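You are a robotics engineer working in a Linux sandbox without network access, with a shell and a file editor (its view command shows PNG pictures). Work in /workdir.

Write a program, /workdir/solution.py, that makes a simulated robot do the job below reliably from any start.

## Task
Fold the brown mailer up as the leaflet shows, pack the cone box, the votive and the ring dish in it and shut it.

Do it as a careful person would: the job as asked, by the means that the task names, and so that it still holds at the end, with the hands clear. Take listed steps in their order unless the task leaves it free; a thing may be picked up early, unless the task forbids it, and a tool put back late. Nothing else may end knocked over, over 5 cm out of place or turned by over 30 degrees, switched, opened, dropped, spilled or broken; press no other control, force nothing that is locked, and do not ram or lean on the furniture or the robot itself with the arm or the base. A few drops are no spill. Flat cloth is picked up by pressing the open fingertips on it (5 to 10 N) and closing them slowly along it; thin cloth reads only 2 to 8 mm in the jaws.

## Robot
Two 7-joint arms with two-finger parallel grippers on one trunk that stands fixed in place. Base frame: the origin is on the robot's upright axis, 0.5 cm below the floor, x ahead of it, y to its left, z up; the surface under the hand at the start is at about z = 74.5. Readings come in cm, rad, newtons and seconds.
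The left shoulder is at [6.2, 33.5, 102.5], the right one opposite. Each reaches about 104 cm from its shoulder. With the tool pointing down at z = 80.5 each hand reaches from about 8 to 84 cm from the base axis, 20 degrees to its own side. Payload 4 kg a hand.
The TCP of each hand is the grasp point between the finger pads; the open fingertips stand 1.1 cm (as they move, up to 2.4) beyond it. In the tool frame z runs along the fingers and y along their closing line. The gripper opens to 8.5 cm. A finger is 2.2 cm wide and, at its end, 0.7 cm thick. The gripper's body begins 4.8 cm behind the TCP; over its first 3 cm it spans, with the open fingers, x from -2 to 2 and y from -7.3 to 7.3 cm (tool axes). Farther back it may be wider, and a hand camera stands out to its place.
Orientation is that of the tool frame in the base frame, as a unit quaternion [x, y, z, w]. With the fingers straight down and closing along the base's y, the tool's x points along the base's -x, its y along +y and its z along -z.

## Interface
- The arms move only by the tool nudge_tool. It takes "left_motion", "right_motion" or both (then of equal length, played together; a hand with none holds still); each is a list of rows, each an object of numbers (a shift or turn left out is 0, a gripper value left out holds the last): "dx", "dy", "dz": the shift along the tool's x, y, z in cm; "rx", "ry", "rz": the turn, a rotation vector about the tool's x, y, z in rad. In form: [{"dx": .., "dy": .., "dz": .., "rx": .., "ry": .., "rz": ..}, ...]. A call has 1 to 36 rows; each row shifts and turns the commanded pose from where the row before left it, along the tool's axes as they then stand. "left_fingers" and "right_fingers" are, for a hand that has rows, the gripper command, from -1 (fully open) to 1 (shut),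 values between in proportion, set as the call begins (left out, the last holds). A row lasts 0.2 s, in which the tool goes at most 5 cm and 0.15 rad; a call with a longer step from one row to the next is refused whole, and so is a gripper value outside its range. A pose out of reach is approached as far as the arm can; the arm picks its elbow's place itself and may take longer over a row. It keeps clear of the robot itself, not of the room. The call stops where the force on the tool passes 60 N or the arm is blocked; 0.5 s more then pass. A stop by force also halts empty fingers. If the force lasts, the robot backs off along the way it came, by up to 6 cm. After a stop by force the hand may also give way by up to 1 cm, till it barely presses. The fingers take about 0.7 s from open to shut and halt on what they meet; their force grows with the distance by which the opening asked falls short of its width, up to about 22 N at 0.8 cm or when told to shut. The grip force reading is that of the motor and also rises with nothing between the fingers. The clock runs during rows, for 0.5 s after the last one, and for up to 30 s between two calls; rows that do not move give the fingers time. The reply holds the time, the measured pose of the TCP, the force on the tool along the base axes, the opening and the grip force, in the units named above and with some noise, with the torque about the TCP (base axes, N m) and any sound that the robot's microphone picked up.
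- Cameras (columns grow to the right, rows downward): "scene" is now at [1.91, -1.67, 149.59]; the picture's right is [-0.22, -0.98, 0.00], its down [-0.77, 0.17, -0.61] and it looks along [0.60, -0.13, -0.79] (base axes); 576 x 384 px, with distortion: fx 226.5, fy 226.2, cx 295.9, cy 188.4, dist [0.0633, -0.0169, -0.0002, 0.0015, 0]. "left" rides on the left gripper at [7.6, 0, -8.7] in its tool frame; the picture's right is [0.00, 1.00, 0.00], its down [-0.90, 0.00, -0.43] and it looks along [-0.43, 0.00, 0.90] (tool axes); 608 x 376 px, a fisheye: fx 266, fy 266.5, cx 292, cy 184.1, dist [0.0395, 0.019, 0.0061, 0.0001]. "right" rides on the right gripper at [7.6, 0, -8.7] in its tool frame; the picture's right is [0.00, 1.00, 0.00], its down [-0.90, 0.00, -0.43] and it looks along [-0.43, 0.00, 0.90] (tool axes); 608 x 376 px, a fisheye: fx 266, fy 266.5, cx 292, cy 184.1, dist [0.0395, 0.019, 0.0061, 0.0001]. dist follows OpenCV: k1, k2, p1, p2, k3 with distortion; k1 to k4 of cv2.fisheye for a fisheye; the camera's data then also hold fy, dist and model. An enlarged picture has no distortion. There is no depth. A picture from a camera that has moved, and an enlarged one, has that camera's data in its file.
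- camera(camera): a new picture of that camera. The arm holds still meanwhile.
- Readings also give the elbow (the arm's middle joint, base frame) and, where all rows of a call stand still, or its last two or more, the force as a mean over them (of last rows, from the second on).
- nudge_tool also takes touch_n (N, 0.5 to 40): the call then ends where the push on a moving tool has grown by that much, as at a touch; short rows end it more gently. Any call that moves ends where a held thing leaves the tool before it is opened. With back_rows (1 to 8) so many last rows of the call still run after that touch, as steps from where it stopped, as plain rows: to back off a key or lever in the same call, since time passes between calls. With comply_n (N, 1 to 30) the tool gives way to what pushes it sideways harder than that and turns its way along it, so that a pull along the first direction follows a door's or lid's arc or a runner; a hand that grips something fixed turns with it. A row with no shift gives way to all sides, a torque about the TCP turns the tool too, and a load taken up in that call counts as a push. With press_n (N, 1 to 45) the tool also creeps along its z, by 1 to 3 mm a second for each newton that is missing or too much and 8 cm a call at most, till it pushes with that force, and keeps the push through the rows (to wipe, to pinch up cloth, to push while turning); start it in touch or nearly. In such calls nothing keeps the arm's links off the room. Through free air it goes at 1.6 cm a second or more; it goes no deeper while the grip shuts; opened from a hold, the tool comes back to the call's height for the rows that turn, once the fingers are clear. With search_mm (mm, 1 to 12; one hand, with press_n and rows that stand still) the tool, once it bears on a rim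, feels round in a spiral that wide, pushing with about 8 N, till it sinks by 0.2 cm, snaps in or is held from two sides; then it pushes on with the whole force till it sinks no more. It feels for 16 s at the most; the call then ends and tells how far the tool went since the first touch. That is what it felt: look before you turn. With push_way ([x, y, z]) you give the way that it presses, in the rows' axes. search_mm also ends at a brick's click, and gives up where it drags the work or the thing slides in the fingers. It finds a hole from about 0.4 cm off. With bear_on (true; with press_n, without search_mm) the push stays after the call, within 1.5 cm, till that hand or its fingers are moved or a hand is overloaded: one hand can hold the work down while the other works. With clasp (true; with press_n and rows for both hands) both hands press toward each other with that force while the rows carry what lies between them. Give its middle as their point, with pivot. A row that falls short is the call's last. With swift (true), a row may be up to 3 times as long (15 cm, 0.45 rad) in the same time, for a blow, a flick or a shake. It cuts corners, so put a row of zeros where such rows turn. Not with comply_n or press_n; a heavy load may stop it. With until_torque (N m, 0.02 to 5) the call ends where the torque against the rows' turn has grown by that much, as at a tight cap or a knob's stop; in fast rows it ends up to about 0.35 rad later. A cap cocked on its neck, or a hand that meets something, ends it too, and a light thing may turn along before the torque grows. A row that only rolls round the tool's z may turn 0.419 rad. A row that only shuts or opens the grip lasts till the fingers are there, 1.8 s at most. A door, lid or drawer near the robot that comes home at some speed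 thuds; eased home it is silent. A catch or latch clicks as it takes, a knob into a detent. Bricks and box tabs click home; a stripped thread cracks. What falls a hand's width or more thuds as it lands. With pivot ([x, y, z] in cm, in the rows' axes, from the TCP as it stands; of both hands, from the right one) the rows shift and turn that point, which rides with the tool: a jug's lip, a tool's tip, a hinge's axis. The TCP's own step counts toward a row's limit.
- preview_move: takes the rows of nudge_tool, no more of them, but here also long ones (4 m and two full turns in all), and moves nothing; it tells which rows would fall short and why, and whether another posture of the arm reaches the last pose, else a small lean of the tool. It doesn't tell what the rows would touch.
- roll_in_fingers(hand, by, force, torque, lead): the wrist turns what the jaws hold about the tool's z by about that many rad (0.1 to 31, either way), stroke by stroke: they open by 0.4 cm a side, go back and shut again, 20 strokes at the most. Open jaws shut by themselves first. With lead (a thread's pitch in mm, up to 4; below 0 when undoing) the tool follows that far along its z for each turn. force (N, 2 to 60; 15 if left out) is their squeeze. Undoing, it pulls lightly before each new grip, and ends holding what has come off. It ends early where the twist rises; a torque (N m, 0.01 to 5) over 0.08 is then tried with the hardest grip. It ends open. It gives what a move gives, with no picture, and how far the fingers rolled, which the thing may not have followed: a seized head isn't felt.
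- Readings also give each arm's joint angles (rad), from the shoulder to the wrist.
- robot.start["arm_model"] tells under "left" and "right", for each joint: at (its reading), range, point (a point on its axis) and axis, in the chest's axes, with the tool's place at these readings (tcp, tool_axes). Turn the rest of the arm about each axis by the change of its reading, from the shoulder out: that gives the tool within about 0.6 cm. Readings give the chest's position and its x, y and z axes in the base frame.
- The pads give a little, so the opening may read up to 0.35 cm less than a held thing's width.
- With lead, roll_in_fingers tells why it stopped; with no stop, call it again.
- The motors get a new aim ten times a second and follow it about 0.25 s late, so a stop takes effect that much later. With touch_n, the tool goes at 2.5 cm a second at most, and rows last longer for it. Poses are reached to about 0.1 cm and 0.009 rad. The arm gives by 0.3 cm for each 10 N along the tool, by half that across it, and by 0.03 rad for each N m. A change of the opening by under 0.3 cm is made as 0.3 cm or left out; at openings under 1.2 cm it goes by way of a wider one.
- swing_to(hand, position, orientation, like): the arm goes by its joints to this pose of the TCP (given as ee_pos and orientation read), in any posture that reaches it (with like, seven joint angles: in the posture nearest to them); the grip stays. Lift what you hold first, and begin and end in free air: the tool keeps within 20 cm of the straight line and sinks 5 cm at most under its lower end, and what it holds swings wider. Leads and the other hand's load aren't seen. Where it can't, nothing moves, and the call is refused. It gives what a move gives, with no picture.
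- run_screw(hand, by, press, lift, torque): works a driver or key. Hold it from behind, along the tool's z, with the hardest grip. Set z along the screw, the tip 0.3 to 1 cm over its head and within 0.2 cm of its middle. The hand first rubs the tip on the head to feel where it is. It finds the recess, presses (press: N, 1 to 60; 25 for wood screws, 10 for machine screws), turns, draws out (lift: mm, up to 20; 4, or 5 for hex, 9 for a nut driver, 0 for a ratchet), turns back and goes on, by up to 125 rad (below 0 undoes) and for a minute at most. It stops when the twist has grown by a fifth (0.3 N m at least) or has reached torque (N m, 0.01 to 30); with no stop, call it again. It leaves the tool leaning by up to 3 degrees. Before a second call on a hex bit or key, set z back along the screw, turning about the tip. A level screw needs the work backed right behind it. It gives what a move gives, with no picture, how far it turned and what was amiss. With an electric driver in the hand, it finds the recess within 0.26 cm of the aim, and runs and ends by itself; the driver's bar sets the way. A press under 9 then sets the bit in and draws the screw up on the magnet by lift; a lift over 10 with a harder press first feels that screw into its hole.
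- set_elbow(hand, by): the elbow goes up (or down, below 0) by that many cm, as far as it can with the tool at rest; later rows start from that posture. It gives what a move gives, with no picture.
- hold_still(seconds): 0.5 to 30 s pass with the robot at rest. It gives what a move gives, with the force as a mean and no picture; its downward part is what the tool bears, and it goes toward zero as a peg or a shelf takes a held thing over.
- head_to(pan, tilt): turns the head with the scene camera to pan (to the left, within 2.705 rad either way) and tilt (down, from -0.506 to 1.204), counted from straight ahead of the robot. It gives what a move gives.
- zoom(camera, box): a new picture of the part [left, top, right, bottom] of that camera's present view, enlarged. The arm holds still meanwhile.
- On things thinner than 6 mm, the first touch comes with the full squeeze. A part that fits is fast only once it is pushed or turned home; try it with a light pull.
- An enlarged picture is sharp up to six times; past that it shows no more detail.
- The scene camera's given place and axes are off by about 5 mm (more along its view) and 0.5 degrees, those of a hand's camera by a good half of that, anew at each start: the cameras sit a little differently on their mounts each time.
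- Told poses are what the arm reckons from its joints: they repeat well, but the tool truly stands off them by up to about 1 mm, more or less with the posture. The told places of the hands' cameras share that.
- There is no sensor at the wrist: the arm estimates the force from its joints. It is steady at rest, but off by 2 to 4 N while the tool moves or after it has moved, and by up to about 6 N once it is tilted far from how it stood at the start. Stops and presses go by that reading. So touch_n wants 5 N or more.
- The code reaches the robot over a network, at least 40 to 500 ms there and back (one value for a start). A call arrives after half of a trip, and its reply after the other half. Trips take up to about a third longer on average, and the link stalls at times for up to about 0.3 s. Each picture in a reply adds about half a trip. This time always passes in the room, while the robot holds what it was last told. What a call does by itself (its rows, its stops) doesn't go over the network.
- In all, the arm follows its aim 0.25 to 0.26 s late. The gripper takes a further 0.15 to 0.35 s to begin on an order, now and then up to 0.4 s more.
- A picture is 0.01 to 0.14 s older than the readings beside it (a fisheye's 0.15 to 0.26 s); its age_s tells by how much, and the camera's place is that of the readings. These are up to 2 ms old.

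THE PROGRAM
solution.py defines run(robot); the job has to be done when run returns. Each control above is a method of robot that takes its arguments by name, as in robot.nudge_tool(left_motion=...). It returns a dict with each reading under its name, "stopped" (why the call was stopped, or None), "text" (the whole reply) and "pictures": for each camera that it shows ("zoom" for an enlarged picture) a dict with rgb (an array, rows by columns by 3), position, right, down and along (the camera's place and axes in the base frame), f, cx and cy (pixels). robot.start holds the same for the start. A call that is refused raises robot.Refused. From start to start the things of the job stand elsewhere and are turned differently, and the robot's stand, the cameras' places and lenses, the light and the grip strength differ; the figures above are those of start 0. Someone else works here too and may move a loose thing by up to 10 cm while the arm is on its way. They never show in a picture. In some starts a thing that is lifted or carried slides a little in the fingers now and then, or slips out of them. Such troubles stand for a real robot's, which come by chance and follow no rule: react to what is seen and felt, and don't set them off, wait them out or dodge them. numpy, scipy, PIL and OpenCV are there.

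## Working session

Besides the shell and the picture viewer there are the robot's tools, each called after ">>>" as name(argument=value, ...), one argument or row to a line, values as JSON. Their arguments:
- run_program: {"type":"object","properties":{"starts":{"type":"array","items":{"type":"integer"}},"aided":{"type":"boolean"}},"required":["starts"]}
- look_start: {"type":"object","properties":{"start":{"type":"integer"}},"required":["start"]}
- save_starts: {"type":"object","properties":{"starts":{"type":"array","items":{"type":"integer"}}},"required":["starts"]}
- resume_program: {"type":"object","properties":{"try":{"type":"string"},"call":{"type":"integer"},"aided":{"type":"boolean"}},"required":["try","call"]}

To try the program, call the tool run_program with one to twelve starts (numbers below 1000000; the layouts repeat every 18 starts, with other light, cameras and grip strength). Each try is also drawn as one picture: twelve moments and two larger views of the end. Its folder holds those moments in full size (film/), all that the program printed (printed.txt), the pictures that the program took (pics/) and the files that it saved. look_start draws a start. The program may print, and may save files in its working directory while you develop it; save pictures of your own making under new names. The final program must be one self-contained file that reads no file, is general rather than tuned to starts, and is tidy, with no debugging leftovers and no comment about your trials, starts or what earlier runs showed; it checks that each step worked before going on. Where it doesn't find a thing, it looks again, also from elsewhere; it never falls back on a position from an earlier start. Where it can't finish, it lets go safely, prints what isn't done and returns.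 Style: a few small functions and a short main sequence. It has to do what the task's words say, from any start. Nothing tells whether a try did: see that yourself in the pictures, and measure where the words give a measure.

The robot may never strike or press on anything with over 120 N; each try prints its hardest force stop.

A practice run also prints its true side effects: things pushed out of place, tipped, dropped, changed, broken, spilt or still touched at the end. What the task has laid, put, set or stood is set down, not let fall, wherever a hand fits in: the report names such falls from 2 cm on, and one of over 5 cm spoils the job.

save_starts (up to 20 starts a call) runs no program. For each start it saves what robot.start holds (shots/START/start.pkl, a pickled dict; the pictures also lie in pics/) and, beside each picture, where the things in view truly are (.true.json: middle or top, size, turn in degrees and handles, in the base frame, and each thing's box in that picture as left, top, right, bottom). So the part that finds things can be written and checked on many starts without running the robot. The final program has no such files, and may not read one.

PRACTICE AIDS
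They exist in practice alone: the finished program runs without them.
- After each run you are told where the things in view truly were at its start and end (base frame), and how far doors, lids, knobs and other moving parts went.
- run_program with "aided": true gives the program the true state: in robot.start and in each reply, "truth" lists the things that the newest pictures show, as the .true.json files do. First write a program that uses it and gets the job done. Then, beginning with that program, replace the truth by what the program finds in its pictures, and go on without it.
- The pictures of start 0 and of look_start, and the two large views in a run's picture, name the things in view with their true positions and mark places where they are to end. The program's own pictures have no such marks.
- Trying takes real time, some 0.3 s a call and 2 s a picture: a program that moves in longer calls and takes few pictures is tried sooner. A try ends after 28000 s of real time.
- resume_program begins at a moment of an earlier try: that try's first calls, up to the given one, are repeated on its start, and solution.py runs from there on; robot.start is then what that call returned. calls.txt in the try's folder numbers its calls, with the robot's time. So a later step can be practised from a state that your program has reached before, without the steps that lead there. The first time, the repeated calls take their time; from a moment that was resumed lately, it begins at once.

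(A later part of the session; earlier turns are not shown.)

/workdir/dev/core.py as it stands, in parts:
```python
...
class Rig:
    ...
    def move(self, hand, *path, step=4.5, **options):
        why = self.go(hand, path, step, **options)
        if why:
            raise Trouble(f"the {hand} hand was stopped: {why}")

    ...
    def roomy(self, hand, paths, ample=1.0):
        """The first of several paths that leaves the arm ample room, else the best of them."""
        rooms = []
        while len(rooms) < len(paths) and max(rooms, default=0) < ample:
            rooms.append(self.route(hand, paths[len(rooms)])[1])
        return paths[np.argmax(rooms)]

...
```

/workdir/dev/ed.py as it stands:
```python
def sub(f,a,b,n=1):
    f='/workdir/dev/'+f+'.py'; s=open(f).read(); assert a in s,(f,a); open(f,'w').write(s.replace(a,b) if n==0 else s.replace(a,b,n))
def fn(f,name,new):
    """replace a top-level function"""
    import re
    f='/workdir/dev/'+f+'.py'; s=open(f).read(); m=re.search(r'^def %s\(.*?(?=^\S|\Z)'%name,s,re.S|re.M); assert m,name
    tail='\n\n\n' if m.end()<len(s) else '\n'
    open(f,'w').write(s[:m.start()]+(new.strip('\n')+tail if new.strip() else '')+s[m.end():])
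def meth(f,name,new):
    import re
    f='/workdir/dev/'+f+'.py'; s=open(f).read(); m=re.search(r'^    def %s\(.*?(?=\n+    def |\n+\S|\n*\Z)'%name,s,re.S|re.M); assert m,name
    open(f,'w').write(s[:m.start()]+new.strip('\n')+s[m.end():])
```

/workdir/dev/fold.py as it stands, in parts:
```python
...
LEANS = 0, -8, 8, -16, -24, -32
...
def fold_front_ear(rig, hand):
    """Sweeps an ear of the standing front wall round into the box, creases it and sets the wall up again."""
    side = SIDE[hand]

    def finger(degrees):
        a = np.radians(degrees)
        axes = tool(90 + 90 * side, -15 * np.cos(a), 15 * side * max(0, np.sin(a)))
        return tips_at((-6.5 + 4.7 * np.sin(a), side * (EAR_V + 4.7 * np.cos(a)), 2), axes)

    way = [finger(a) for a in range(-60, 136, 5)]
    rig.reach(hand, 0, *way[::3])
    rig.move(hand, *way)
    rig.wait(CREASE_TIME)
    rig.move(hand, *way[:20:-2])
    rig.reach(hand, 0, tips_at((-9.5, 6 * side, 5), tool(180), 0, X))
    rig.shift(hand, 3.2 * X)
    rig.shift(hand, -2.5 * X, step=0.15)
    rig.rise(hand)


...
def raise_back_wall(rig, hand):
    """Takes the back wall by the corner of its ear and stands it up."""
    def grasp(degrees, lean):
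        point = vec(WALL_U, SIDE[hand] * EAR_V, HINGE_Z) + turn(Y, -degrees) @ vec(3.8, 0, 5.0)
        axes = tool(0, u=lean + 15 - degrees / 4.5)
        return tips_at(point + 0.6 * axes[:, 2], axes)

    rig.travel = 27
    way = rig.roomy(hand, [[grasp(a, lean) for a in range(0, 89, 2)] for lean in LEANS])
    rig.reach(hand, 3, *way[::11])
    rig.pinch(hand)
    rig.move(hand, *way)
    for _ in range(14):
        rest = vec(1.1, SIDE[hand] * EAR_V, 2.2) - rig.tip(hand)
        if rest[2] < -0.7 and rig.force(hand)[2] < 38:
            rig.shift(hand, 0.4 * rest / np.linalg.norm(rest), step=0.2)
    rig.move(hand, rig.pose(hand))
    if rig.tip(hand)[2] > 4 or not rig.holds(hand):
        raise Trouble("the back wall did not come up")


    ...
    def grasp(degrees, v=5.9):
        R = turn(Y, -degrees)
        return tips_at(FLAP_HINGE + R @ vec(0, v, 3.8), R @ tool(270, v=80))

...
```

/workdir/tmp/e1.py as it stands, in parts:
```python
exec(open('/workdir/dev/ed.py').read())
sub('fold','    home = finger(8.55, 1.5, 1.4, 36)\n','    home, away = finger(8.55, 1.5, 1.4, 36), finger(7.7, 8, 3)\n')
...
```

```bash
cd /workdir; python3 - <<'E'
exec(open('/workdir/dev/ed.py').read())
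sub('fold','''    rig.travel = 27
    way = rig.roomy(hand, [[grasp(a, lean) for a in range(0, 89, 2)] for lean in LEANS])
''','''    way = rig.roomy(hand, [[grasp(a, lean) for a in range(0, 89, 2)] for lean in LEANS])
''')
sub('fold','''    rig.move(hand, *way)
    for _ in range(14):
        rest''','''    rig.move(hand, *way)
    rig.travel = 27
    for _ in range(14):
        rest''')
E
OMP_NUM_THREADS=1 python3 tmp/d7.py 6 8 & OMP_NUM_THREADS=1 python3 tmp/d7.py 10 12; wait; dev/b t7
```

```text
6 [ 40. -19.] > [ 51. -13.] 10 S[ 51. -13.]10 worst -2.3 job/fold_sides/park.r ('play', -2.3)
10 [55. 20.] > [56. 10.] 5 S[56. 12.]15 roll_side.r 0.0 (mast, (0, 2.0)); wing.r 0.1 (wall, (0.1, 7.0)); worst -0.3 fold_sides/lock_side/roll_side.r ('mast', (-0.3, 2.0))
8 [33. -9.] > [ 52. -13.] 5 S[ 49. -11.]0 
12 [56.  2.] > [53. -4.] 5 S[53. -1.]5 
```

>>> run_program(
  starts=[37,38,42,46,50,58,67,71,43,44,47,52],
  aided=true,
)

```text
start 37: the program ran to its end; ended at 1232 s after 545 calls; force stops 0; side effects: none; picture: runs/083_start37/film.png
truly, at the start (base frame, cm): brown mailer middle [36.2, -20.2, 73.2], turned -128.0 degrees; cone box middle [62.1, -47.1, 74.1], turned -87.0 degrees; brown mailer inside top [36.5, -20.5, 73.4], turned -128.0 degrees; votive middle [62.3, -8.5, 74.2], turned -137.0 degrees; ring dish middle [40.0, -49.4, 74.0], turned 12.0 degrees; brown mailer left front ear middle [36.3, -5.2, 73.2], turned to -0.0 degrees (shut 90.0, open 0.0); brown mailer left wall top middle [46.0, -7.5, 73.2], turned to 0.0 degrees (shut 90.0, open 0.0); brown mailer left outer wall middle [43.9, -10.2, 73.2], turned to 0.0 degrees (shut 90.0, open 0.0); brown mailer left inner wall middle [48.0, -4.9, 73.2], turned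 to 0.0 degrees (shut 90.0, open 0.0); drain pin middle [44.1, 13.1, 75.9], turned -99.0 degrees; brown mailer right lid wing middle [44.2, -39.9, 73.2], turned to 0.0 degrees (shut 90.0, open 0.0); drain pin middle [48.9, 12.4, 75.9], turned -99.0 degrees; brown mailer right back ear middle [36.0, -35.3, 73.2], turned to 0.0 degrees (shut 90.0, open 0.0); brown mailer front wall middle [28.9, -14.6, 73.2], turned to 0.0 degrees (shut 90.0, open 0.0); pin block middle [48.9, 12.4, 74.2], turned -99.0 degrees; drain pin middle [53.6, 11.7, 75.9], turned -99.0 degrees
truly, at the end (base frame, cm): brown mailer left wall top middle [48.0, 0.1, 79.3], turned to 89.3 degrees (shut 90.0, open 0.0); brown mailer left lid wing middle [48.1, -0.7, 76.8], turned to 89.0 degrees (shut 90.0, open 0.0); brown mailer left outer wall middle [47.9, 0.4, 76.3], turned to 89.5 degrees (shut 90.0, open 0.0); brown mailer left inner wall middle [48.0, -0.3, 76.3], turned to 90.0 degrees (shut 90.0, open 0.0); drain pin middle [44.1, 13.1, 75.9], turned -99.0 degrees; drain pin middle [48.9, 12.4, 75.9], turned -99.0 degrees; pin block middle [48.9, 12.4, 74.2], turned -99.0 degrees; brown mailer lid middle [49.1, -9.1, 79.1], turned to 91.0 degrees (shut 90.0, open 0.0); drain pin middle [53.6, 11.7, 75.9], turned -99.0 degrees; brown mailer front wall middle [42.9, -9.9, 76.3], turned to 89.1 degrees (shut 90.0, open 0.0); brown mailer tuck flap middle [43.2, -9.9, 76.2], turned to 88.6 degrees (shut 90.0, open 0.0); brown mailer back wall middle [55.1, -8.4, 76.3], turned to 91.3 degrees (shut 90.0, open 0.0); planter core middle [48.0, 20.1, 75.3], turned 81.0 degrees; planter core middle [40.1, 21.3, 75.3], turned 81.0 degrees; planter core middle [55.9, 18.9, 75.3], turned 81.0 degrees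; brown mailer right wall top middle [50.2, -18.3, 79.4], turned to 83.4 degrees (shut 90.0, open 0.0)
truly, parts that move: brown mailer left front ear turns from 90 (shut) to 0 (open) degrees: -0 at the start, -4.3 to 150.7 on the way, 89.5 at the end; brown mailer left wall top turns from 90 (shut) to 0 (open) degrees: 0 at the start, 0 to 90.7 on the way, 89.3 at the end; brown mailer left outer wall turns from 90 (shut) to 0 (open) degrees: 0 at the start, 0 to 90.4 on the way, 89.5 at the end; brown mailer left inner wall turns from 90 (shut) to 0 (open) degrees: 0 at the start, 0 to 121 on the way, 90 at the end; brown mailer right lid wing turns from 90 (shut) to 0 (open) degrees: 0 at the start, -2.7 to 157.4 on the way, 92.3 at the end; brown mailer right back ear turns from 90 (shut) to 0 (open) degrees: 0 at the start, 0 to 156.6 on the way, 89.5 at the end; brown mailer front wall turns from 90 (shut) to 0 (open) degrees: 0 at the start, 0 to 136.7 on the way, 89.1 at the end; brown mailer left back ear turns from 90 (shut) to 0 (open) degrees: 0 at the start, 0 to 155.3 on the way, 89.5 at the end
The mailer is folded, packed and shut.

start 38: the program ran to its end; ended at 882 s after 335 calls; force stops 0; side effects: none; picture: runs/083_start38/film.png
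truly, at the start (base frame, cm): brown mailer middle [39.8, -21.0, 73.8], turned -97.0 degrees; cone box middle [55.8, -46.1, 74.6], turned 127.0 degrees; brown mailer inside top [40.2, -21.1, 73.9], turned -97.0 degrees; votive middle [68.1, 9.2, 74.7], turned 174.0 degrees; ring dish middle [70.2, -41.7, 74.5], turned -87.0 degrees; brown mailer left inner wall middle [42.0, -1.8, 73.8], turned to 0.0 degrees (shut 90.0, open 0.0); brown mailer left wall top middle [41.7, -5.1, 73.8], turned to 0.0 degrees (shut 90.0, open 0.0); drain pin middle [43.6, 15.3, 76.4], turned -88.0 degrees; brown mailer left outer wall middle [41.3, -8.5, 73.8], turned to 0.0 degrees (shut 90.0, open 0.0); brown mailer left front ear middle [32.2, -8.1, 73.8], turned to -0.0 degrees (shut 90.0, open 0.0); brown mailer right front ear middle [29.4, -31.9, 73.8], turned to -0.0 degrees (shut 90.0, open 0.0); drain pin middle [48.4, 15.5, 76.4], turned -88.0 degrees; brown mailer right wall top middle [38.0, -37.0, 73.8], turned to 0.0 degrees (shut 90.0, open 0.0); brown mailer right inner wall middle [37.6, -40.3, 73.8], turned to 0.0 degrees (shut 90.0, open 0.0); brown mailer right outer wall middle [38.4, -33.6, 73.8], turned to 0.0 degrees (shut 90.0, open 0.0); pin block middle [48.4, 15.5, 74.7], turned -88.0 degrees
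truly, at the end (base frame, cm): brown mailer middle [53.4, -5.1, 73.8], turned -84.0 degrees; cone box middle [55.8, -46.1, 74.6], turned 127.0 degrees; brown mailer inside top [53.8, -5.1, 73.9], turned -84.0 degrees; votive middle [68.1, 9.2, 74.7], turned 174.0 degrees; ring dish middle [70.2, -41.7, 74.5], turned -87.0 degrees; brown mailer right inner wall middle [54.6, -16.0, 80.3], turned to 70.2 degrees (shut 90.0, open 0.0); brown mailer left inner wall middle [51.6, 11.2, 80.6], turned to 24.1 degrees (shut 90.0, open 0.0); brown mailer left lid wing middle [67.1, 7.2, 82.2], turned to 0.0 degrees (shut 90.0, open 0.0); brown mailer left back ear middle [58.6, 4.7, 77.8], turned to 91.5 degrees (shut 90.0, open 0.0); brown mailer left wall top middle [51.8, 9.5, 77.7], turned to 0.8 degrees (shut 90.0, open 0.0); brown mailer lid middle [68.2, -3.5, 82.1], turned to -4.7 degrees (shut 90.0, open 0.0); brown mailer left front ear middle [48.5, 3.8, 77.1], turned to 87.5 degrees (shut 90.0, open 0.0); brown mailer tuck flap middle [74.7, -2.8, 87.9], turned to -0.0 degrees (shut 90.0, open 0.0); brown mailer right back ear middle [60.6, -13.6, 77.8], turned to 89.8 degrees (shut 90.0, open 0.0); brown mailer left outer wall middle [52.1, 6.8, 75.7], turned to 37.3 degrees (shut 90.0, open 0.0); brown mailer right lid wing middle [69.5, -14.1, 82.2], turned to -1.4 degrees (shut 90.0, open 0.0)
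truly, parts that move: brown mailer left inner wall turns from 90 (shut) to 0 (open) degrees: 0 at the start, 0 to 50.9 on the way, 24.1 at the end; brown mailer left wall top turns from 90 (shut) to 0 (open) degrees: 0 at the start, 0 to 10.4 on the way, 0.8 at the end; brown mailer left outer wall turns from 90 (shut) to 0 (open) degrees: 0 at the start, 0 to 86.3 on the way, 37.3 at the end; brown mailer left front ear turns from 90 (shut) to 0 (open) degrees: -0 at the start, -5.7 to 149.6 on the way, 87.5 at the end; brown mailer right front ear turns from 90 (shut) to 0 (open) degrees: -0 at the start, -5.7 to 146.9 on the way, 85.1 at the end; brown mailer right wall top turns from 90 (shut) to 0 (open) degrees: 0 at the start, 0 to 71.9 on the way, 36 at the end; brown mailer right inner wall turns from 90 (shut) to 0 (open) degrees: 0 at the start, 0 to 135.5 on the way, 70.2 at the end; brown mailer right outer wall turns from 90 (shut) to 0 (open) degrees: 0 at the start, 0 to 90.8 on the way, 52.2 at the end
Not done: folding the mailer, packing the goods, shutting the lid (the right side's tabs did not click home).

start 42: the program ran to its end; ended at 613 s after 229 calls; force stops 0; side effects: none; picture: runs/083_start42/film.png
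truly, at the start (base frame, cm): brown mailer middle [39.6, -19.4, 75.1], turned -88.0 degrees; cone box middle [50.7, -41.0, 76.0], turned 99.0 degrees; brown mailer inside top [40.0, -19.4, 75.3], turned -88.0 degrees; votive middle [56.5, 5.1, 76.1], turned 164.0 degrees; ring dish middle [59.7, -38.9, 75.9], turned 136.0 degrees; brown mailer right front ear middle [31.0, -31.7, 75.1], turned to -0.0 degrees (shut 90.0, open 0.0); brown mailer left wall top middle [39.1, -3.4, 75.1], turned to 0.0 degrees (shut 90.0, open 0.0); brown mailer left outer wall middle [39.2, -6.8, 75.1], turned to 0.0 degrees (shut 90.0, open 0.0); brown mailer right outer wall middle [40.1, -32.0, 75.1], turned to 0.0 degrees (shut 90.0, open 0.0); brown mailer left inner wall middle [38.9, 0.0, 75.1], turned to 0.0 degrees (shut 90.0, open 0.0); brown mailer right wall top middle [40.2, -35.4, 75.1], turned to 0.0 degrees (shut 90.0, open 0.0); brown mailer left front ear middle [30.1, -7.7, 75.1], turned to -0.0 degrees (shut 90.0, open 0.0); brown mailer right inner wall middle [40.3, -38.7, 75.1], turned to 0.0 degrees (shut 90.0, open 0.0); brown mailer left back ear middle [48.3, -7.1, 75.1], turned to 0.0 degrees (shut 90.0, open 0.0); brown mailer front wall middle [30.5, -19.7, 75.1], turned to 0.0 degrees (shut 90.0, open 0.0); brown mailer right back ear middle [49.1, -31.1, 75.1], turned to 0.0 degrees (shut 90.0, open 0.0)
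truly, at the end (base frame, cm): brown mailer middle [49.4, -12.4, 75.1], turned -84.0 degrees; cone box middle [54.0, -40.7, 76.0], turned 65.0 degrees; brown mailer inside top [49.8, -12.4, 75.3], turned -84.0 degrees; votive middle [56.5, 5.1, 76.1], turned 164.0 degrees; ring dish middle [59.9, -39.0, 75.9], turned 137.0 degrees; brown mailer right inner wall middle [50.9, -27.4, 83.0], turned to 23.5 degrees (shut 90.0, open 0.0); brown mailer left inner wall middle [47.9, 3.4, 82.3], turned to 24.7 degrees (shut 90.0, open 0.0); brown mailer left lid wing middle [63.2, -0.3, 83.6], turned to 0.0 degrees (shut 90.0, open 0.0); brown mailer right wall top middle [50.8, -26.3, 79.9], turned to 1.4 degrees (shut 90.0, open 0.0); brown mailer left back ear middle [54.8, -2.6, 79.1], turned to 91.2 degrees (shut 90.0, open 0.0); brown mailer left wall top middle [48.0, 2.0, 79.3], turned to 0.9 degrees (shut 90.0, open 0.0); brown mailer tuck flap middle [70.5, -10.3, 89.5], turned to -1.2 degrees (shut 90.0, open 0.0); brown mailer lid middle [64.2, -10.9, 83.5], turned to 0.1 degrees (shut 90.0, open 0.0); brown mailer left front ear middle [44.5, -3.5, 78.5], turned to 87.0 degrees (shut 90.0, open 0.0); brown mailer left outer wall middle [48.3, -0.6, 77.1], turned to 40.7 degrees (shut 90.0, open 0.0); brown mailer right lid wing middle [65.4, -21.6, 83.6], turned to 0.0 degrees (shut 90.0, open 0.0)
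truly, parts that move: brown mailer right front ear turns from 90 (shut) to 0 (open) degrees: -0 at the start, -2.5 to 152.4 on the way, 89.6 at the end; brown mailer left wall top turns from 90 (shut) to 0 (open) degrees: 0 at the start, 0 to 9.1 on the way, 0.9 at the end; brown mailer left outer wall turns from 90 (shut) to 0 (open) degrees: 0 at the start, 0 to 85.8 on the way, 40.7 at the end; brown mailer right outer wall turns from 90 (shut) to 0 (open) degrees: 0 at the start, 0 to 87.6 on the way, 48 at the end; brown mailer left inner wall turns from 90 (shut) to 0 (open) degrees: 0 at the start, 0 to 52.1 on the way, 24.7 at the end; brown mailer right wall top turns from 90 (shut) to 0 (open) degrees: 0 at the start, 0 to 13.4 on the way, 1.4 at the end; brown mailer left front ear turns from 90 (shut) to 0 (open) degrees: -0 at the start, -2.5 to 148.9 on the way, 87 at the end; brown mailer right inner wall turns from 90 (shut) to 0 (open) degrees: 0 at the start, 0 to 47.8 on the way, 23.5 at the end
Not done: folding the mailer, packing the goods, shutting the lid (the right arm has no room for its next move).

start 46: the program ran to its end; ended at 962 s after 370 calls; force stops 0; side effects: none; picture: runs/083_start46/film.png
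truly, at the start (base frame, cm): brown mailer middle [55.3, 20.2, 74.1], turned -71.0 degrees; cone box middle [76.7, 5.9, 75.0], turned 61.0 degrees; brown mailer inside top [55.7, 20.3, 74.3], turned -71.0 degrees; votive middle [57.6, 50.2, 75.1], turned -74.0 degrees; ring dish middle [89.3, 14.1, 74.9], turned 92.0 degrees; brown mailer right inner wall middle [61.5, 1.8, 74.1], turned to 0.0 degrees (shut 90.0, open 0.0); brown mailer right front ear middle [50.5, 5.9, 74.1], turned to -0.0 degrees (shut 90.0, open 0.0); brown mailer right wall top middle [60.4, 5.0, 74.1], turned to 0.0 degrees (shut 90.0, open 0.0); brown mailer right outer wall middle [59.3, 8.2, 74.1], turned to 0.0 degrees (shut 90.0, open 0.0); drain pin middle [37.7, 47.4, 76.8], turned -58.0 degrees; drain pin middle [41.7, 49.9, 76.8], turned -58.0 degrees; brown mailer left inner wall middle [49.2, 38.5, 74.1], turned to 0.0 degrees (shut 90.0, open 0.0); drain pin middle [45.8, 52.5, 76.8], turned -58.0 degrees; brown mailer left wall top middle [50.2, 35.4, 74.1], turned to 0.0 degrees (shut 90.0, open 0.0); pin block middle [41.7, 49.9, 75.1], turned -58.0 degrees; brown mailer left outer wall middle [51.3, 32.2, 74.1], turned to 0.0 degrees (shut 90.0, open 0.0)
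truly, at the end (base frame, cm): brown mailer middle [54.2, 12.9, 74.1], turned -81.0 degrees; cone box middle [76.7, 5.9, 75.0], turned 61.0 degrees; brown mailer inside top [54.6, 12.9, 74.3], turned -81.0 degrees; votive middle [57.6, 50.2, 75.1], turned -74.0 degrees; ring dish middle [89.3, 14.1, 74.9], turned 92.0 degrees; brown mailer left inner wall middle [51.8, 29.0, 81.0], turned to 23.1 degrees (shut 90.0, open 0.0); brown mailer right inner wall middle [56.1, 0.0, 80.1], turned to 8.1 degrees (shut 90.0, open 0.0); brown mailer left lid wing middle [67.3, 25.7, 82.7], turned to 0.1 degrees (shut 90.0, open 0.0); brown mailer left back ear middle [59.1, 22.9, 78.1], turned to 91.8 degrees (shut 90.0, open 0.0); brown mailer tuck flap middle [74.9, 16.0, 88.8], turned to 0.3 degrees (shut 90.0, open 0.0); brown mailer left wall top middle [52.0, 27.3, 78.1], turned to 0.4 degrees (shut 90.0, open 0.0); brown mailer lid middle [68.8, 15.1, 82.6], turned to 0.2 degrees (shut 90.0, open 0.0); brown mailer right front ear middle [51.7, 3.0, 77.5], turned to 86.3 degrees (shut 90.0, open 0.0); brown mailer left front ear middle [48.9, 21.6, 77.5], turned to 87.3 degrees (shut 90.0, open 0.0); brown mailer right back ear middle [61.8, 4.8, 78.1], turned to 92.6 degrees (shut 90.0, open 0.0); brown mailer right lid wing middle [70.5, 4.5, 82.7], turned to -1.4 degrees (shut 90.0, open 0.0)
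truly, parts that move: brown mailer right inner wall turns from 90 (shut) to 0 (open) degrees: 0 at the start, -40.2 to 130.1 on the way, 8.1 at the end; brown mailer right front ear turns from 90 (shut) to 0 (open) degrees: -0 at the start, -7.2 to 145.8 on the way, 86.3 at the end; brown mailer right wall top turns from 90 (shut) to 0 (open) degrees: 0 at the start, 0 to 156.6 on the way, 87.7 at the end; brown mailer right outer wall turns from 90 (shut) to 0 (open) degrees: 0 at the start, 0 to 90.5 on the way, 28 at the end; brown mailer left inner wall turns from 90 (shut) to 0 (open) degrees: 0 at the start, 0 to 48.7 on the way, 23.1 at the end; brown mailer left wall top turns from 90 (shut) to 0 (open) degrees: 0 at the start, 0 to 13.7 on the way, 0.4 at the end; brown mailer left outer wall turns from 90 (shut) to 0 (open) degrees: 0 at the start, 0 to 85.8 on the way, 38.5 at the end; brown mailer left front ear turns from 90 (shut) to 0 (open) degrees: -0 at the start, -7.2 to 149.6 on the way, 87.3 at the end
Not done: folding the mailer, packing the goods, shutting the lid (the right side's tabs did not click home).

start 50: the program ran to its end; ended at 915 s after 389 calls; force stops 0; side effects: none; picture: runs/083_start50/film.png
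truly, at the start (base frame, cm): brown mailer middle [51.0, -18.6, 74.6], turned -125.0 degrees; cone box middle [48.5, -44.4, 75.4], turned -47.0 degrees; brown mailer inside top [51.3, -18.8, 74.7], turned -125.0 degrees; votive middle [74.3, -0.1, 75.5], turned 149.0 degrees; ring dish middle [58.8, -47.3, 75.3], turned 133.0 degrees; brown mailer right lid wing middle [59.7, -38.0, 74.6], turned to 0.0 degrees (shut 90.0, open 0.0); brown mailer right back ear middle [51.4, -33.6, 74.6], turned to 0.0 degrees (shut 90.0, open 0.0); brown mailer right inner wall middle [39.8, -34.4, 74.6], turned to 0.0 degrees (shut 90.0, open 0.0); brown mailer front wall middle [43.5, -13.3, 74.6], turned to 0.0 degrees (shut 90.0, open 0.0); brown mailer left front ear middle [50.6, -3.6, 74.6], turned to -0.0 degrees (shut 90.0, open 0.0); brown mailer right wall top middle [41.7, -31.7, 74.6], turned to 0.0 degrees (shut 90.0, open 0.0); brown mailer right outer wall middle [43.6, -28.9, 74.6], turned to 0.0 degrees (shut 90.0, open 0.0); brown mailer lid middle [65.9, -29.2, 74.6], turned to -0.0 degrees (shut 90.0, open 0.0); brown mailer back wall middle [58.5, -23.9, 74.6], turned to -0.0 degrees (shut 90.0, open 0.0); brown mailer tuck flap middle [72.9, -34.2, 74.6], turned to -0.0 degrees (shut 90.0, open 0.0); brown mailer right front ear middle [36.6, -23.1, 74.6], turned to -0.0 degrees (shut 90.0, open 0.0)
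truly, at the end (base frame, cm): brown mailer middle [54.5, -3.8, 74.6], turned -85.0 degrees; cone box middle [48.5, -44.4, 75.4], turned -47.0 degrees; brown mailer inside top [54.9, -3.7, 74.7], turned -85.0 degrees; votive middle [74.3, -0.1, 75.5], turned 149.0 degrees; ring dish middle [58.8, -47.3, 75.3], turned 133.0 degrees; brown mailer left lid wing middle [59.8, 7.4, 86.8], turned to 0.0 degrees (shut 90.0, open 0.0); brown mailer tuck flap middle [60.6, -3.3, 95.4], turned to 0.0 degrees (shut 90.0, open 0.0); brown mailer left wall top middle [53.7, 5.5, 80.7], turned to 93.6 degrees (shut 90.0, open 0.0); drain pin middle [54.7, 16.5, 77.2], turned -96.0 degrees; brown mailer right lid wing middle [61.5, -13.9, 86.8], turned to 0.0 degrees (shut 90.0, open 0.0); drain pin middle [59.4, 16.0, 77.2], turned -96.0 degrees; planter core middle [50.3, 24.5, 76.6], turned 84.0 degrees; brown mailer right wall top middle [55.2, -13.0, 80.7], turned to 83.5 degrees (shut 90.0, open 0.0); brown mailer right outer wall middle [55.3, -13.3, 77.7], turned to 89.6 degrees (shut 90.0, open 0.0); brown mailer lid middle [60.6, -3.3, 86.7], turned to 0.1 degrees (shut 90.0, open 0.0); planter core middle [58.2, 23.7, 76.6], turned 84.0 degrees
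truly, parts that move: brown mailer right lid wing turns from 90 (shut) to 0 (open) degrees: 0 at the start, 0 to 0 on the way, 0 at the end; brown mailer right back ear turns from 90 (shut) to 0 (open) degrees: 0 at the start, 0 to 156.3 on the way, 89.5 at the end; brown mailer right inner wall turns from 90 (shut) to 0 (open) degrees: 0 at the start, 0 to 117.2 on the way, 95.8 at the end; brown mailer front wall turns from 90 (shut) to 0 (open) degrees: 0 at the start, 0 to 138 on the way, 89.1 at the end; brown mailer left front ear turns from 90 (shut) to 0 (open) degrees: -0 at the start, -6.7 to 148.6 on the way, 89.5 at the end; brown mailer right wall top turns from 90 (shut) to 0 (open) degrees: 0 at the start, 0 to 88.5 on the way, 83.5 at the end; brown mailer right outer wall turns from 90 (shut) to 0 (open) degrees: 0 at the start, 0 to 90.3 on the way, 89.6 at the end; brown mailer lid turns from 90 (shut) to 0 (open) degrees: -0 at the start, -0.1 to 0.1 on the way, 0.1 at the end
Not done: packing the goods, shutting the lid (the right hand was stopped: stopped in row 3 (right hand): the arm was blocked (upper arm on something outside); the commanded pose is now the measured one).

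start 58: the program ran to its end; ended at 1421 s after 601 calls; force stops 0; side effects: none; picture: runs/083_start58/film.png
truly, at the start (base frame, cm): brown mailer middle [45.5, -16.1, 73.6], turned -107.0 degrees; cone box middle [51.3, -48.5, 74.4], turned -43.0 degrees; brown mailer inside top [45.9, -16.2, 73.7], turned -107.0 degrees; votive middle [70.4, -2.8, 74.5], turned -164.0 degrees; ring dish middle [64.6, -42.7, 74.3], turned 109.0 degrees; brown mailer left front ear middle [40.4, -2.0, 73.6], turned to -0.0 degrees (shut 90.0, open 0.0); brown mailer left outer wall middle [49.3, -4.0, 73.6], turned to 0.0 degrees (shut 90.0, open 0.0); brown mailer front wall middle [36.8, -13.4, 73.6], turned to 0.0 degrees (shut 90.0, open 0.0); brown mailer left wall top middle [50.3, -0.8, 73.6], turned to 0.0 degrees (shut 90.0, open 0.0); drain pin middle [49.3, 11.2, 76.2], turned -101.0 degrees; brown mailer left inner wall middle [51.3, 2.4, 73.6], turned to 0.0 degrees (shut 90.0, open 0.0); drain pin middle [54.0, 10.3, 76.2], turned -101.0 degrees; pin block middle [54.0, 10.3, 74.5], turned -101.0 degrees; planter core middle [45.6, 19.6, 75.6], turned 79.0 degrees; drain pin middle [58.7, 9.4, 76.2], turned -101.0 degrees; brown mailer left back ear middle [57.8, -7.3, 73.6], turned to 0.0 degrees (shut 90.0, open 0.0)
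truly, at the end (base frame, cm): brown mailer left wall top middle [51.8, -0.2, 79.8], turned to 80.3 degrees (shut 90.0, open 0.0); brown mailer left outer wall middle [51.8, 0.1, 76.7], turned to 89.6 degrees (shut 90.0, open 0.0); brown mailer left lid wing middle [51.9, -1.2, 77.2], turned to 93.1 degrees (shut 90.0, open 0.0); brown mailer left inner wall middle [51.8, -0.6, 76.8], turned to 98.9 degrees (shut 90.0, open 0.0); drain pin middle [49.3, 11.6, 76.2], turned -103.0 degrees; drain pin middle [54.0, 10.6, 76.2], turned -103.0 degrees; pin block middle [54.0, 10.6, 74.5], turned -103.0 degrees; brown mailer lid middle [52.9, -9.4, 79.5], turned to 91.0 degrees (shut 90.0, open 0.0); drain pin middle [58.7, 9.5, 76.2], turned -104.0 degrees; brown mailer front wall middle [46.7, -10.2, 76.6], turned to 89.1 degrees (shut 90.0, open 0.0); brown mailer tuck flap middle [47.0, -10.1, 76.5], turned to 88.6 degrees (shut 90.0, open 0.0); planter core middle [53.4, 18.0, 75.6], turned 79.0 degrees; brown mailer back wall middle [58.9, -8.7, 76.7], turned to 91.2 degrees (shut 90.0, open 0.0); planter core middle [45.6, 19.6, 75.6], turned 79.0 degrees; planter core middle [61.3, 16.5, 75.6], turned 79.0 degrees; brown mailer right wall top middle [54.0, -18.6, 79.7], turned to 85.2 degrees (shut 90.0, open 0.0)
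truly, parts that move: brown mailer left front ear turns from 90 (shut) to 0 (open) degrees: -0 at the start, -6.9 to 149.7 on the way, 89.5 at the end; brown mailer left outer wall turns from 90 (shut) to 0 (open) degrees: 0 at the start, 0 to 90.5 on the way, 89.6 at the end; brown mailer front wall turns from 90 (shut) to 0 (open) degrees: 0 at the start, 0 to 138.1 on the way, 89.1 at the end; brown mailer left wall top turns from 90 (shut) to 0 (open) degrees: 0 at the start, -0.7 to 81.8 on the way, 80.3 at the end; brown mailer left inner wall turns from 90 (shut) to 0 (open) degrees: 0 at the start, 0 to 135.7 on the way, 98.9 at the end; brown mailer left back ear turns from 90 (shut) to 0 (open) degrees: 0 at the start, 0 to 156.3 on the way, 89.5 at the end; brown mailer right inner wall turns from 90 (shut) to 0 (open) degrees: 0 at the start, 0 to 124 on the way, 94.1 at the end; brown mailer right wall top turns from 90 (shut) to 0 (open) degrees: 0 at the start, 0 to 89.7 on the way, 85.2 at the end
The mailer is folded, packed and shut.

start 67: the program ran to its end; ended at 1385 s after 549 calls; force stops 0; side effects: none; picture: runs/083_start67/film.png
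truly, at the start (base frame, cm): brown mailer middle [55.6, 1.9, 74.8], turned -97.0 degrees; cone box middle [63.1, -28.3, 75.6], turned 76.0 degrees; brown mailer inside top [55.9, 1.9, 74.9], turned -97.0 degrees; votive middle [72.9, 19.2, 75.7], turned 92.0 degrees; ring dish middle [72.1, -23.5, 75.5], turned 87.0 degrees; brown mailer right inner wall middle [53.0, -17.3, 74.8], turned to 0.0 degrees (shut 90.0, open 0.0); brown mailer right wall top middle [53.5, -14.0, 74.8], turned to 0.0 degrees (shut 90.0, open 0.0); brown mailer left front ear middle [48.1, 15.0, 74.8], turned to -0.0 degrees (shut 90.0, open 0.0); brown mailer right outer wall middle [53.9, -10.6, 74.8], turned to 0.0 degrees (shut 90.0, open 0.0); drain pin middle [46.3, 32.4, 77.4], turned -76.0 degrees; brown mailer right front ear middle [45.0, -8.8, 74.8], turned to -0.0 degrees (shut 90.0, open 0.0); drain pin middle [51.0, 33.6, 77.4], turned -76.0 degrees; brown mailer right back ear middle [63.0, -11.1, 74.8], turned to 0.0 degrees (shut 90.0, open 0.0); brown mailer left outer wall middle [57.2, 14.5, 74.8], turned to 0.0 degrees (shut 90.0, open 0.0); brown mailer left wall top middle [57.6, 17.8, 74.8], turned to 0.0 degrees (shut 90.0, open 0.0); brown mailer front wall middle [46.5, 3.1, 74.8], turned to 0.0 degrees (shut 90.0, open 0.0)
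truly, at the end (base frame, cm): brown mailer left wall top middle [52.4, 5.9, 80.8], turned to 93.2 degrees (shut 90.0, open 0.0); brown mailer left lid wing middle [52.5, 5.0, 78.4], turned to 92.5 degrees (shut 90.0, open 0.0); brown mailer left outer wall middle [52.4, 6.2, 77.8], turned to 89.6 degrees (shut 90.0, open 0.0); brown mailer left inner wall middle [52.4, 5.5, 77.8], turned to 86.1 degrees (shut 90.0, open 0.0); brown mailer lid middle [52.8, -3.4, 80.6], turned to 90.9 degrees (shut 90.0, open 0.0); brown mailer front wall middle [46.6, -3.6, 77.8], turned to 89.1 degrees (shut 90.0, open 0.0); brown mailer tuck flap middle [46.9, -3.6, 77.7], turned to 88.6 degrees (shut 90.0, open 0.0); brown mailer back wall middle [58.9, -3.2, 77.8], turned to 91.3 degrees (shut 90.0, open 0.0); brown mailer right wall top middle [53.2, -12.7, 80.9], turned to 86.1 degrees (shut 90.0, open 0.0); brown mailer right lid wing middle [53.1, -11.7, 78.4], turned to 92.4 degrees (shut 90.0, open 0.0); brown mailer right inner wall middle [53.2, -12.3, 77.9], turned to 93.2 degrees (shut 90.0, open 0.0); drain pin middle [46.3, 32.4, 77.4], turned -76.0 degrees; brown mailer right outer wall middle [53.2, -13.0, 77.8], turned to 89.6 degrees (shut 90.0, open 0.0); drain pin middle [51.0, 33.6, 77.4], turned -76.0 degrees; pin block middle [51.0, 33.6, 75.7], turned -76.0 degrees; drain pin middle [55.6, 34.7, 77.4], turned -76.0 degrees
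truly, parts that move: brown mailer right inner wall turns from 90 (shut) to 0 (open) degrees: 0 at the start, 0 to 121 on the way, 93.2 at the end; brown mailer right wall top turns from 90 (shut) to 0 (open) degrees: 0 at the start, 0 to 92.1 on the way, 86.1 at the end; brown mailer left front ear turns from 90 (shut) to 0 (open) degrees: -0 at the start, -3.9 to 149 on the way, 89.5 at the end; brown mailer right outer wall turns from 90 (shut) to 0 (open) degrees: 0 at the start, 0 to 90.4 on the way, 89.6 at the end; brown mailer right front ear turns from 90 (shut) to 0 (open) degrees: -0 at the start, -3.9 to 146.1 on the way, 89.5 at the end; brown mailer right back ear turns from 90 (shut) to 0 (open) degrees: 0 at the start, 0 to 155.3 on the way, 89.5 at the end; brown mailer left outer wall turns from 90 (shut) to 0 (open) degrees: 0 at the start, 0 to 90.4 on the way, 89.6 at the end; brown mailer left wall top turns from 90 (shut) to 0 (open) degrees: 0 at the start, 0 to 94.6 on the way, 93.2 at the end
The mailer is folded, packed and shut.

start 71: the program ran to its end; ended at 1340 s after 567 calls; force stops 0; side effects: none; picture: runs/083_start71/film.png
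truly, at the start (base frame, cm): brown mailer middle [44.2, -16.2, 74.9], turned -119.0 degrees; cone box middle [46.7, -41.9, 75.8], turned -60.0 degrees; brown mailer inside top [44.6, -16.4, 75.1], turned -119.0 degrees; votive middle [71.4, 4.6, 75.9], turned 170.0 degrees; ring dish middle [62.5, -43.3, 75.7], turned 153.0 degrees; brown mailer left front ear middle [42.0, -1.3, 74.9], turned to -0.0 degrees (shut 90.0, open 0.0); brown mailer right inner wall middle [34.9, -33.2, 74.9], turned to 0.0 degrees (shut 90.0, open 0.0); brown mailer right back ear middle [46.4, -31.1, 74.9], turned to 0.0 degrees (shut 90.0, open 0.0); brown mailer right wall top middle [36.5, -30.3, 74.9], turned to 0.0 degrees (shut 90.0, open 0.0); drain pin middle [49.1, 15.0, 77.6], turned -98.0 degrees; brown mailer front wall middle [36.2, -11.8, 74.9], turned to 0.0 degrees (shut 90.0, open 0.0); brown mailer left outer wall middle [50.3, -5.1, 74.9], turned to 0.0 degrees (shut 90.0, open 0.0); brown mailer right lid wing middle [55.1, -34.4, 74.9], turned to 0.0 degrees (shut 90.0, open 0.0); brown mailer left wall top middle [51.9, -2.1, 74.9], turned to 0.0 degrees (shut 90.0, open 0.0); brown mailer right outer wall middle [38.1, -27.3, 74.9], turned to 0.0 degrees (shut 90.0, open 0.0); brown mailer left inner wall middle [53.5, 0.8, 74.9], turned to 0.0 degrees (shut 90.0, open 0.0)
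truly, at the end (base frame, cm): brown mailer left wall top middle [52.1, 5.3, 81.0], turned to 88.6 degrees (shut 90.0, open 0.0); brown mailer left lid wing middle [52.2, 4.4, 78.5], turned to 92.3 degrees (shut 90.0, open 0.0); brown mailer left outer wall middle [52.1, 5.6, 78.0], turned to 89.5 degrees (shut 90.0, open 0.0); brown mailer left inner wall middle [52.1, 4.9, 78.0], turned to 90.7 degrees (shut 90.0, open 0.0); drain pin middle [49.1, 15.0, 77.6], turned -98.0 degrees; drain pin middle [53.8, 14.3, 77.6], turned -98.0 degrees; pin block middle [53.8, 14.3, 75.9], turned -98.0 degrees; drain pin middle [58.6, 13.6, 77.6], turned -98.0 degrees; brown mailer lid middle [53.0, -3.9, 80.8], turned to 90.9 degrees (shut 90.0, open 0.0); brown mailer front wall middle [46.8, -4.5, 77.9], turned to 89.1 degrees (shut 90.0, open 0.0); brown mailer tuck flap middle [47.1, -4.5, 77.9], turned to 88.6 degrees (shut 90.0, open 0.0); planter core middle [52.9, 22.0, 77.0], turned 82.0 degrees; planter core middle [45.0, 23.1, 77.0], turned 82.0 degrees; brown mailer back wall middle [59.0, -3.4, 78.0], turned to 91.3 degrees (shut 90.0, open 0.0); planter core middle [60.8, 20.9, 77.0], turned 82.0 degrees; brown mailer right wall top middle [53.8, -13.2, 81.1], turned to 85.0 degrees (shut 90.0, open 0.0)
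truly, parts that move: brown mailer left front ear turns from 90 (shut) to 0 (open) degrees: -0 at the start, -5.4 to 149.5 on the way, 89.5 at the end; brown mailer right inner wall turns from 90 (shut) to 0 (open) degrees: 0 at the start, 0 to 117.8 on the way, 94.3 at the end; brown mailer right back ear turns from 90 (shut) to 0 (open) degrees: 0 at the start, 0 to 156 on the way, 89.5 at the end; brown mailer right wall top turns from 90 (shut) to 0 (open) degrees: 0 at the start, -0.2 to 90.4 on the way, 85 at the end; brown mailer front wall turns from 90 (shut) to 0 (open) degrees: 0 at the start, 0 to 137.3 on the way, 89.1 at the end; brown mailer left outer wall turns from 90 (shut) to 0 (open) degrees: 0 at the start, 0 to 90.5 on the way, 89.5 at the end; brown mailer right lid wing turns from 90 (shut) to 0 (open) degrees: 0 at the start, -0.1 to 159.6 on the way, 93.8 at the end; brown mailer left wall top turns from 90 (shut) to 0 (open) degrees: 0 at the start, -1 to 90.2 on the way, 88.6 at the end
The mailer is folded, packed and shut.

start 43: the program ran to its end; ended at 1416 s after 575 calls; force stops 0; side effects: none; picture: runs/083_start43/film.png
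truly, at the start (base frame, cm): brown mailer middle [47.3, -18.9, 73.7], turned -95.0 degrees; cone box middle [54.2, -47.5, 74.5], turned 7.0 degrees; brown mailer inside top [47.7, -19.0, 73.8], turned -95.0 degrees; votive middle [71.0, 9.0, 74.6], turned -123.0 degrees; ring dish middle [65.0, -42.0, 74.4], turned -172.0 degrees; brown mailer right inner wall middle [45.8, -38.2, 73.7], turned to 0.0 degrees (shut 90.0, open 0.0); brown mailer right front ear middle [37.3, -30.2, 73.7], turned to -0.0 degrees (shut 90.0, open 0.0); brown mailer right wall top middle [46.1, -34.9, 73.7], turned to 0.0 degrees (shut 90.0, open 0.0); brown mailer right outer wall middle [46.3, -31.5, 73.7], turned to 0.0 degrees (shut 90.0, open 0.0); brown mailer left inner wall middle [48.8, 0.4, 73.7], turned to 0.0 degrees (shut 90.0, open 0.0); brown mailer left wall top middle [48.6, -2.9, 73.7], turned to 0.0 degrees (shut 90.0, open 0.0); brown mailer left back ear middle [57.3, -7.7, 73.7], turned to 0.0 degrees (shut 90.0, open 0.0); brown mailer left outer wall middle [48.3, -6.3, 73.7], turned to 0.0 degrees (shut 90.0, open 0.0); drain pin middle [53.1, 17.5, 76.3], turned -92.0 degrees; drain pin middle [57.9, 17.3, 76.3], turned -92.0 degrees; drain pin middle [48.3, 17.7, 76.3], turned -92.0 degrees
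truly, at the end (base frame, cm): brown mailer left wall top middle [52.7, 5.0, 79.9], turned to 81.8 degrees (shut 90.0, open 0.0); brown mailer left lid wing middle [52.8, 4.0, 77.3], turned to 93.5 degrees (shut 90.0, open 0.0); brown mailer left outer wall middle [52.7, 5.3, 76.8], turned to 89.6 degrees (shut 90.0, open 0.0); brown mailer left inner wall middle [52.8, 4.6, 76.9], turned to 97.5 degrees (shut 90.0, open 0.0); drain pin middle [48.3, 17.7, 76.3], turned -92.0 degrees; drain pin middle [53.1, 17.5, 76.3], turned -92.0 degrees; brown mailer lid middle [53.6, -4.2, 79.6], turned to 90.9 degrees (shut 90.0, open 0.0); pin block middle [53.1, 17.5, 74.6], turned -92.0 degrees; drain pin middle [57.9, 17.3, 76.3], turned -92.0 degrees; brown mailer tuck flap middle [47.7, -4.8, 76.6], turned to 88.7 degrees (shut 90.0, open 0.0); brown mailer front wall middle [47.4, -4.8, 76.7], turned to 89.1 degrees (shut 90.0, open 0.0); brown mailer back wall middle [59.6, -3.7, 76.8], turned to 91.2 degrees (shut 90.0, open 0.0); planter core middle [51.4, 25.1, 75.7], turned 88.0 degrees; planter core middle [43.4, 25.5, 75.7], turned 88.0 degrees; planter core middle [59.4, 24.8, 75.7], turned 88.0 degrees; brown mailer right wall top middle [54.4, -13.5, 79.8], turned to 83.5 degrees (shut 90.0, open 0.0)
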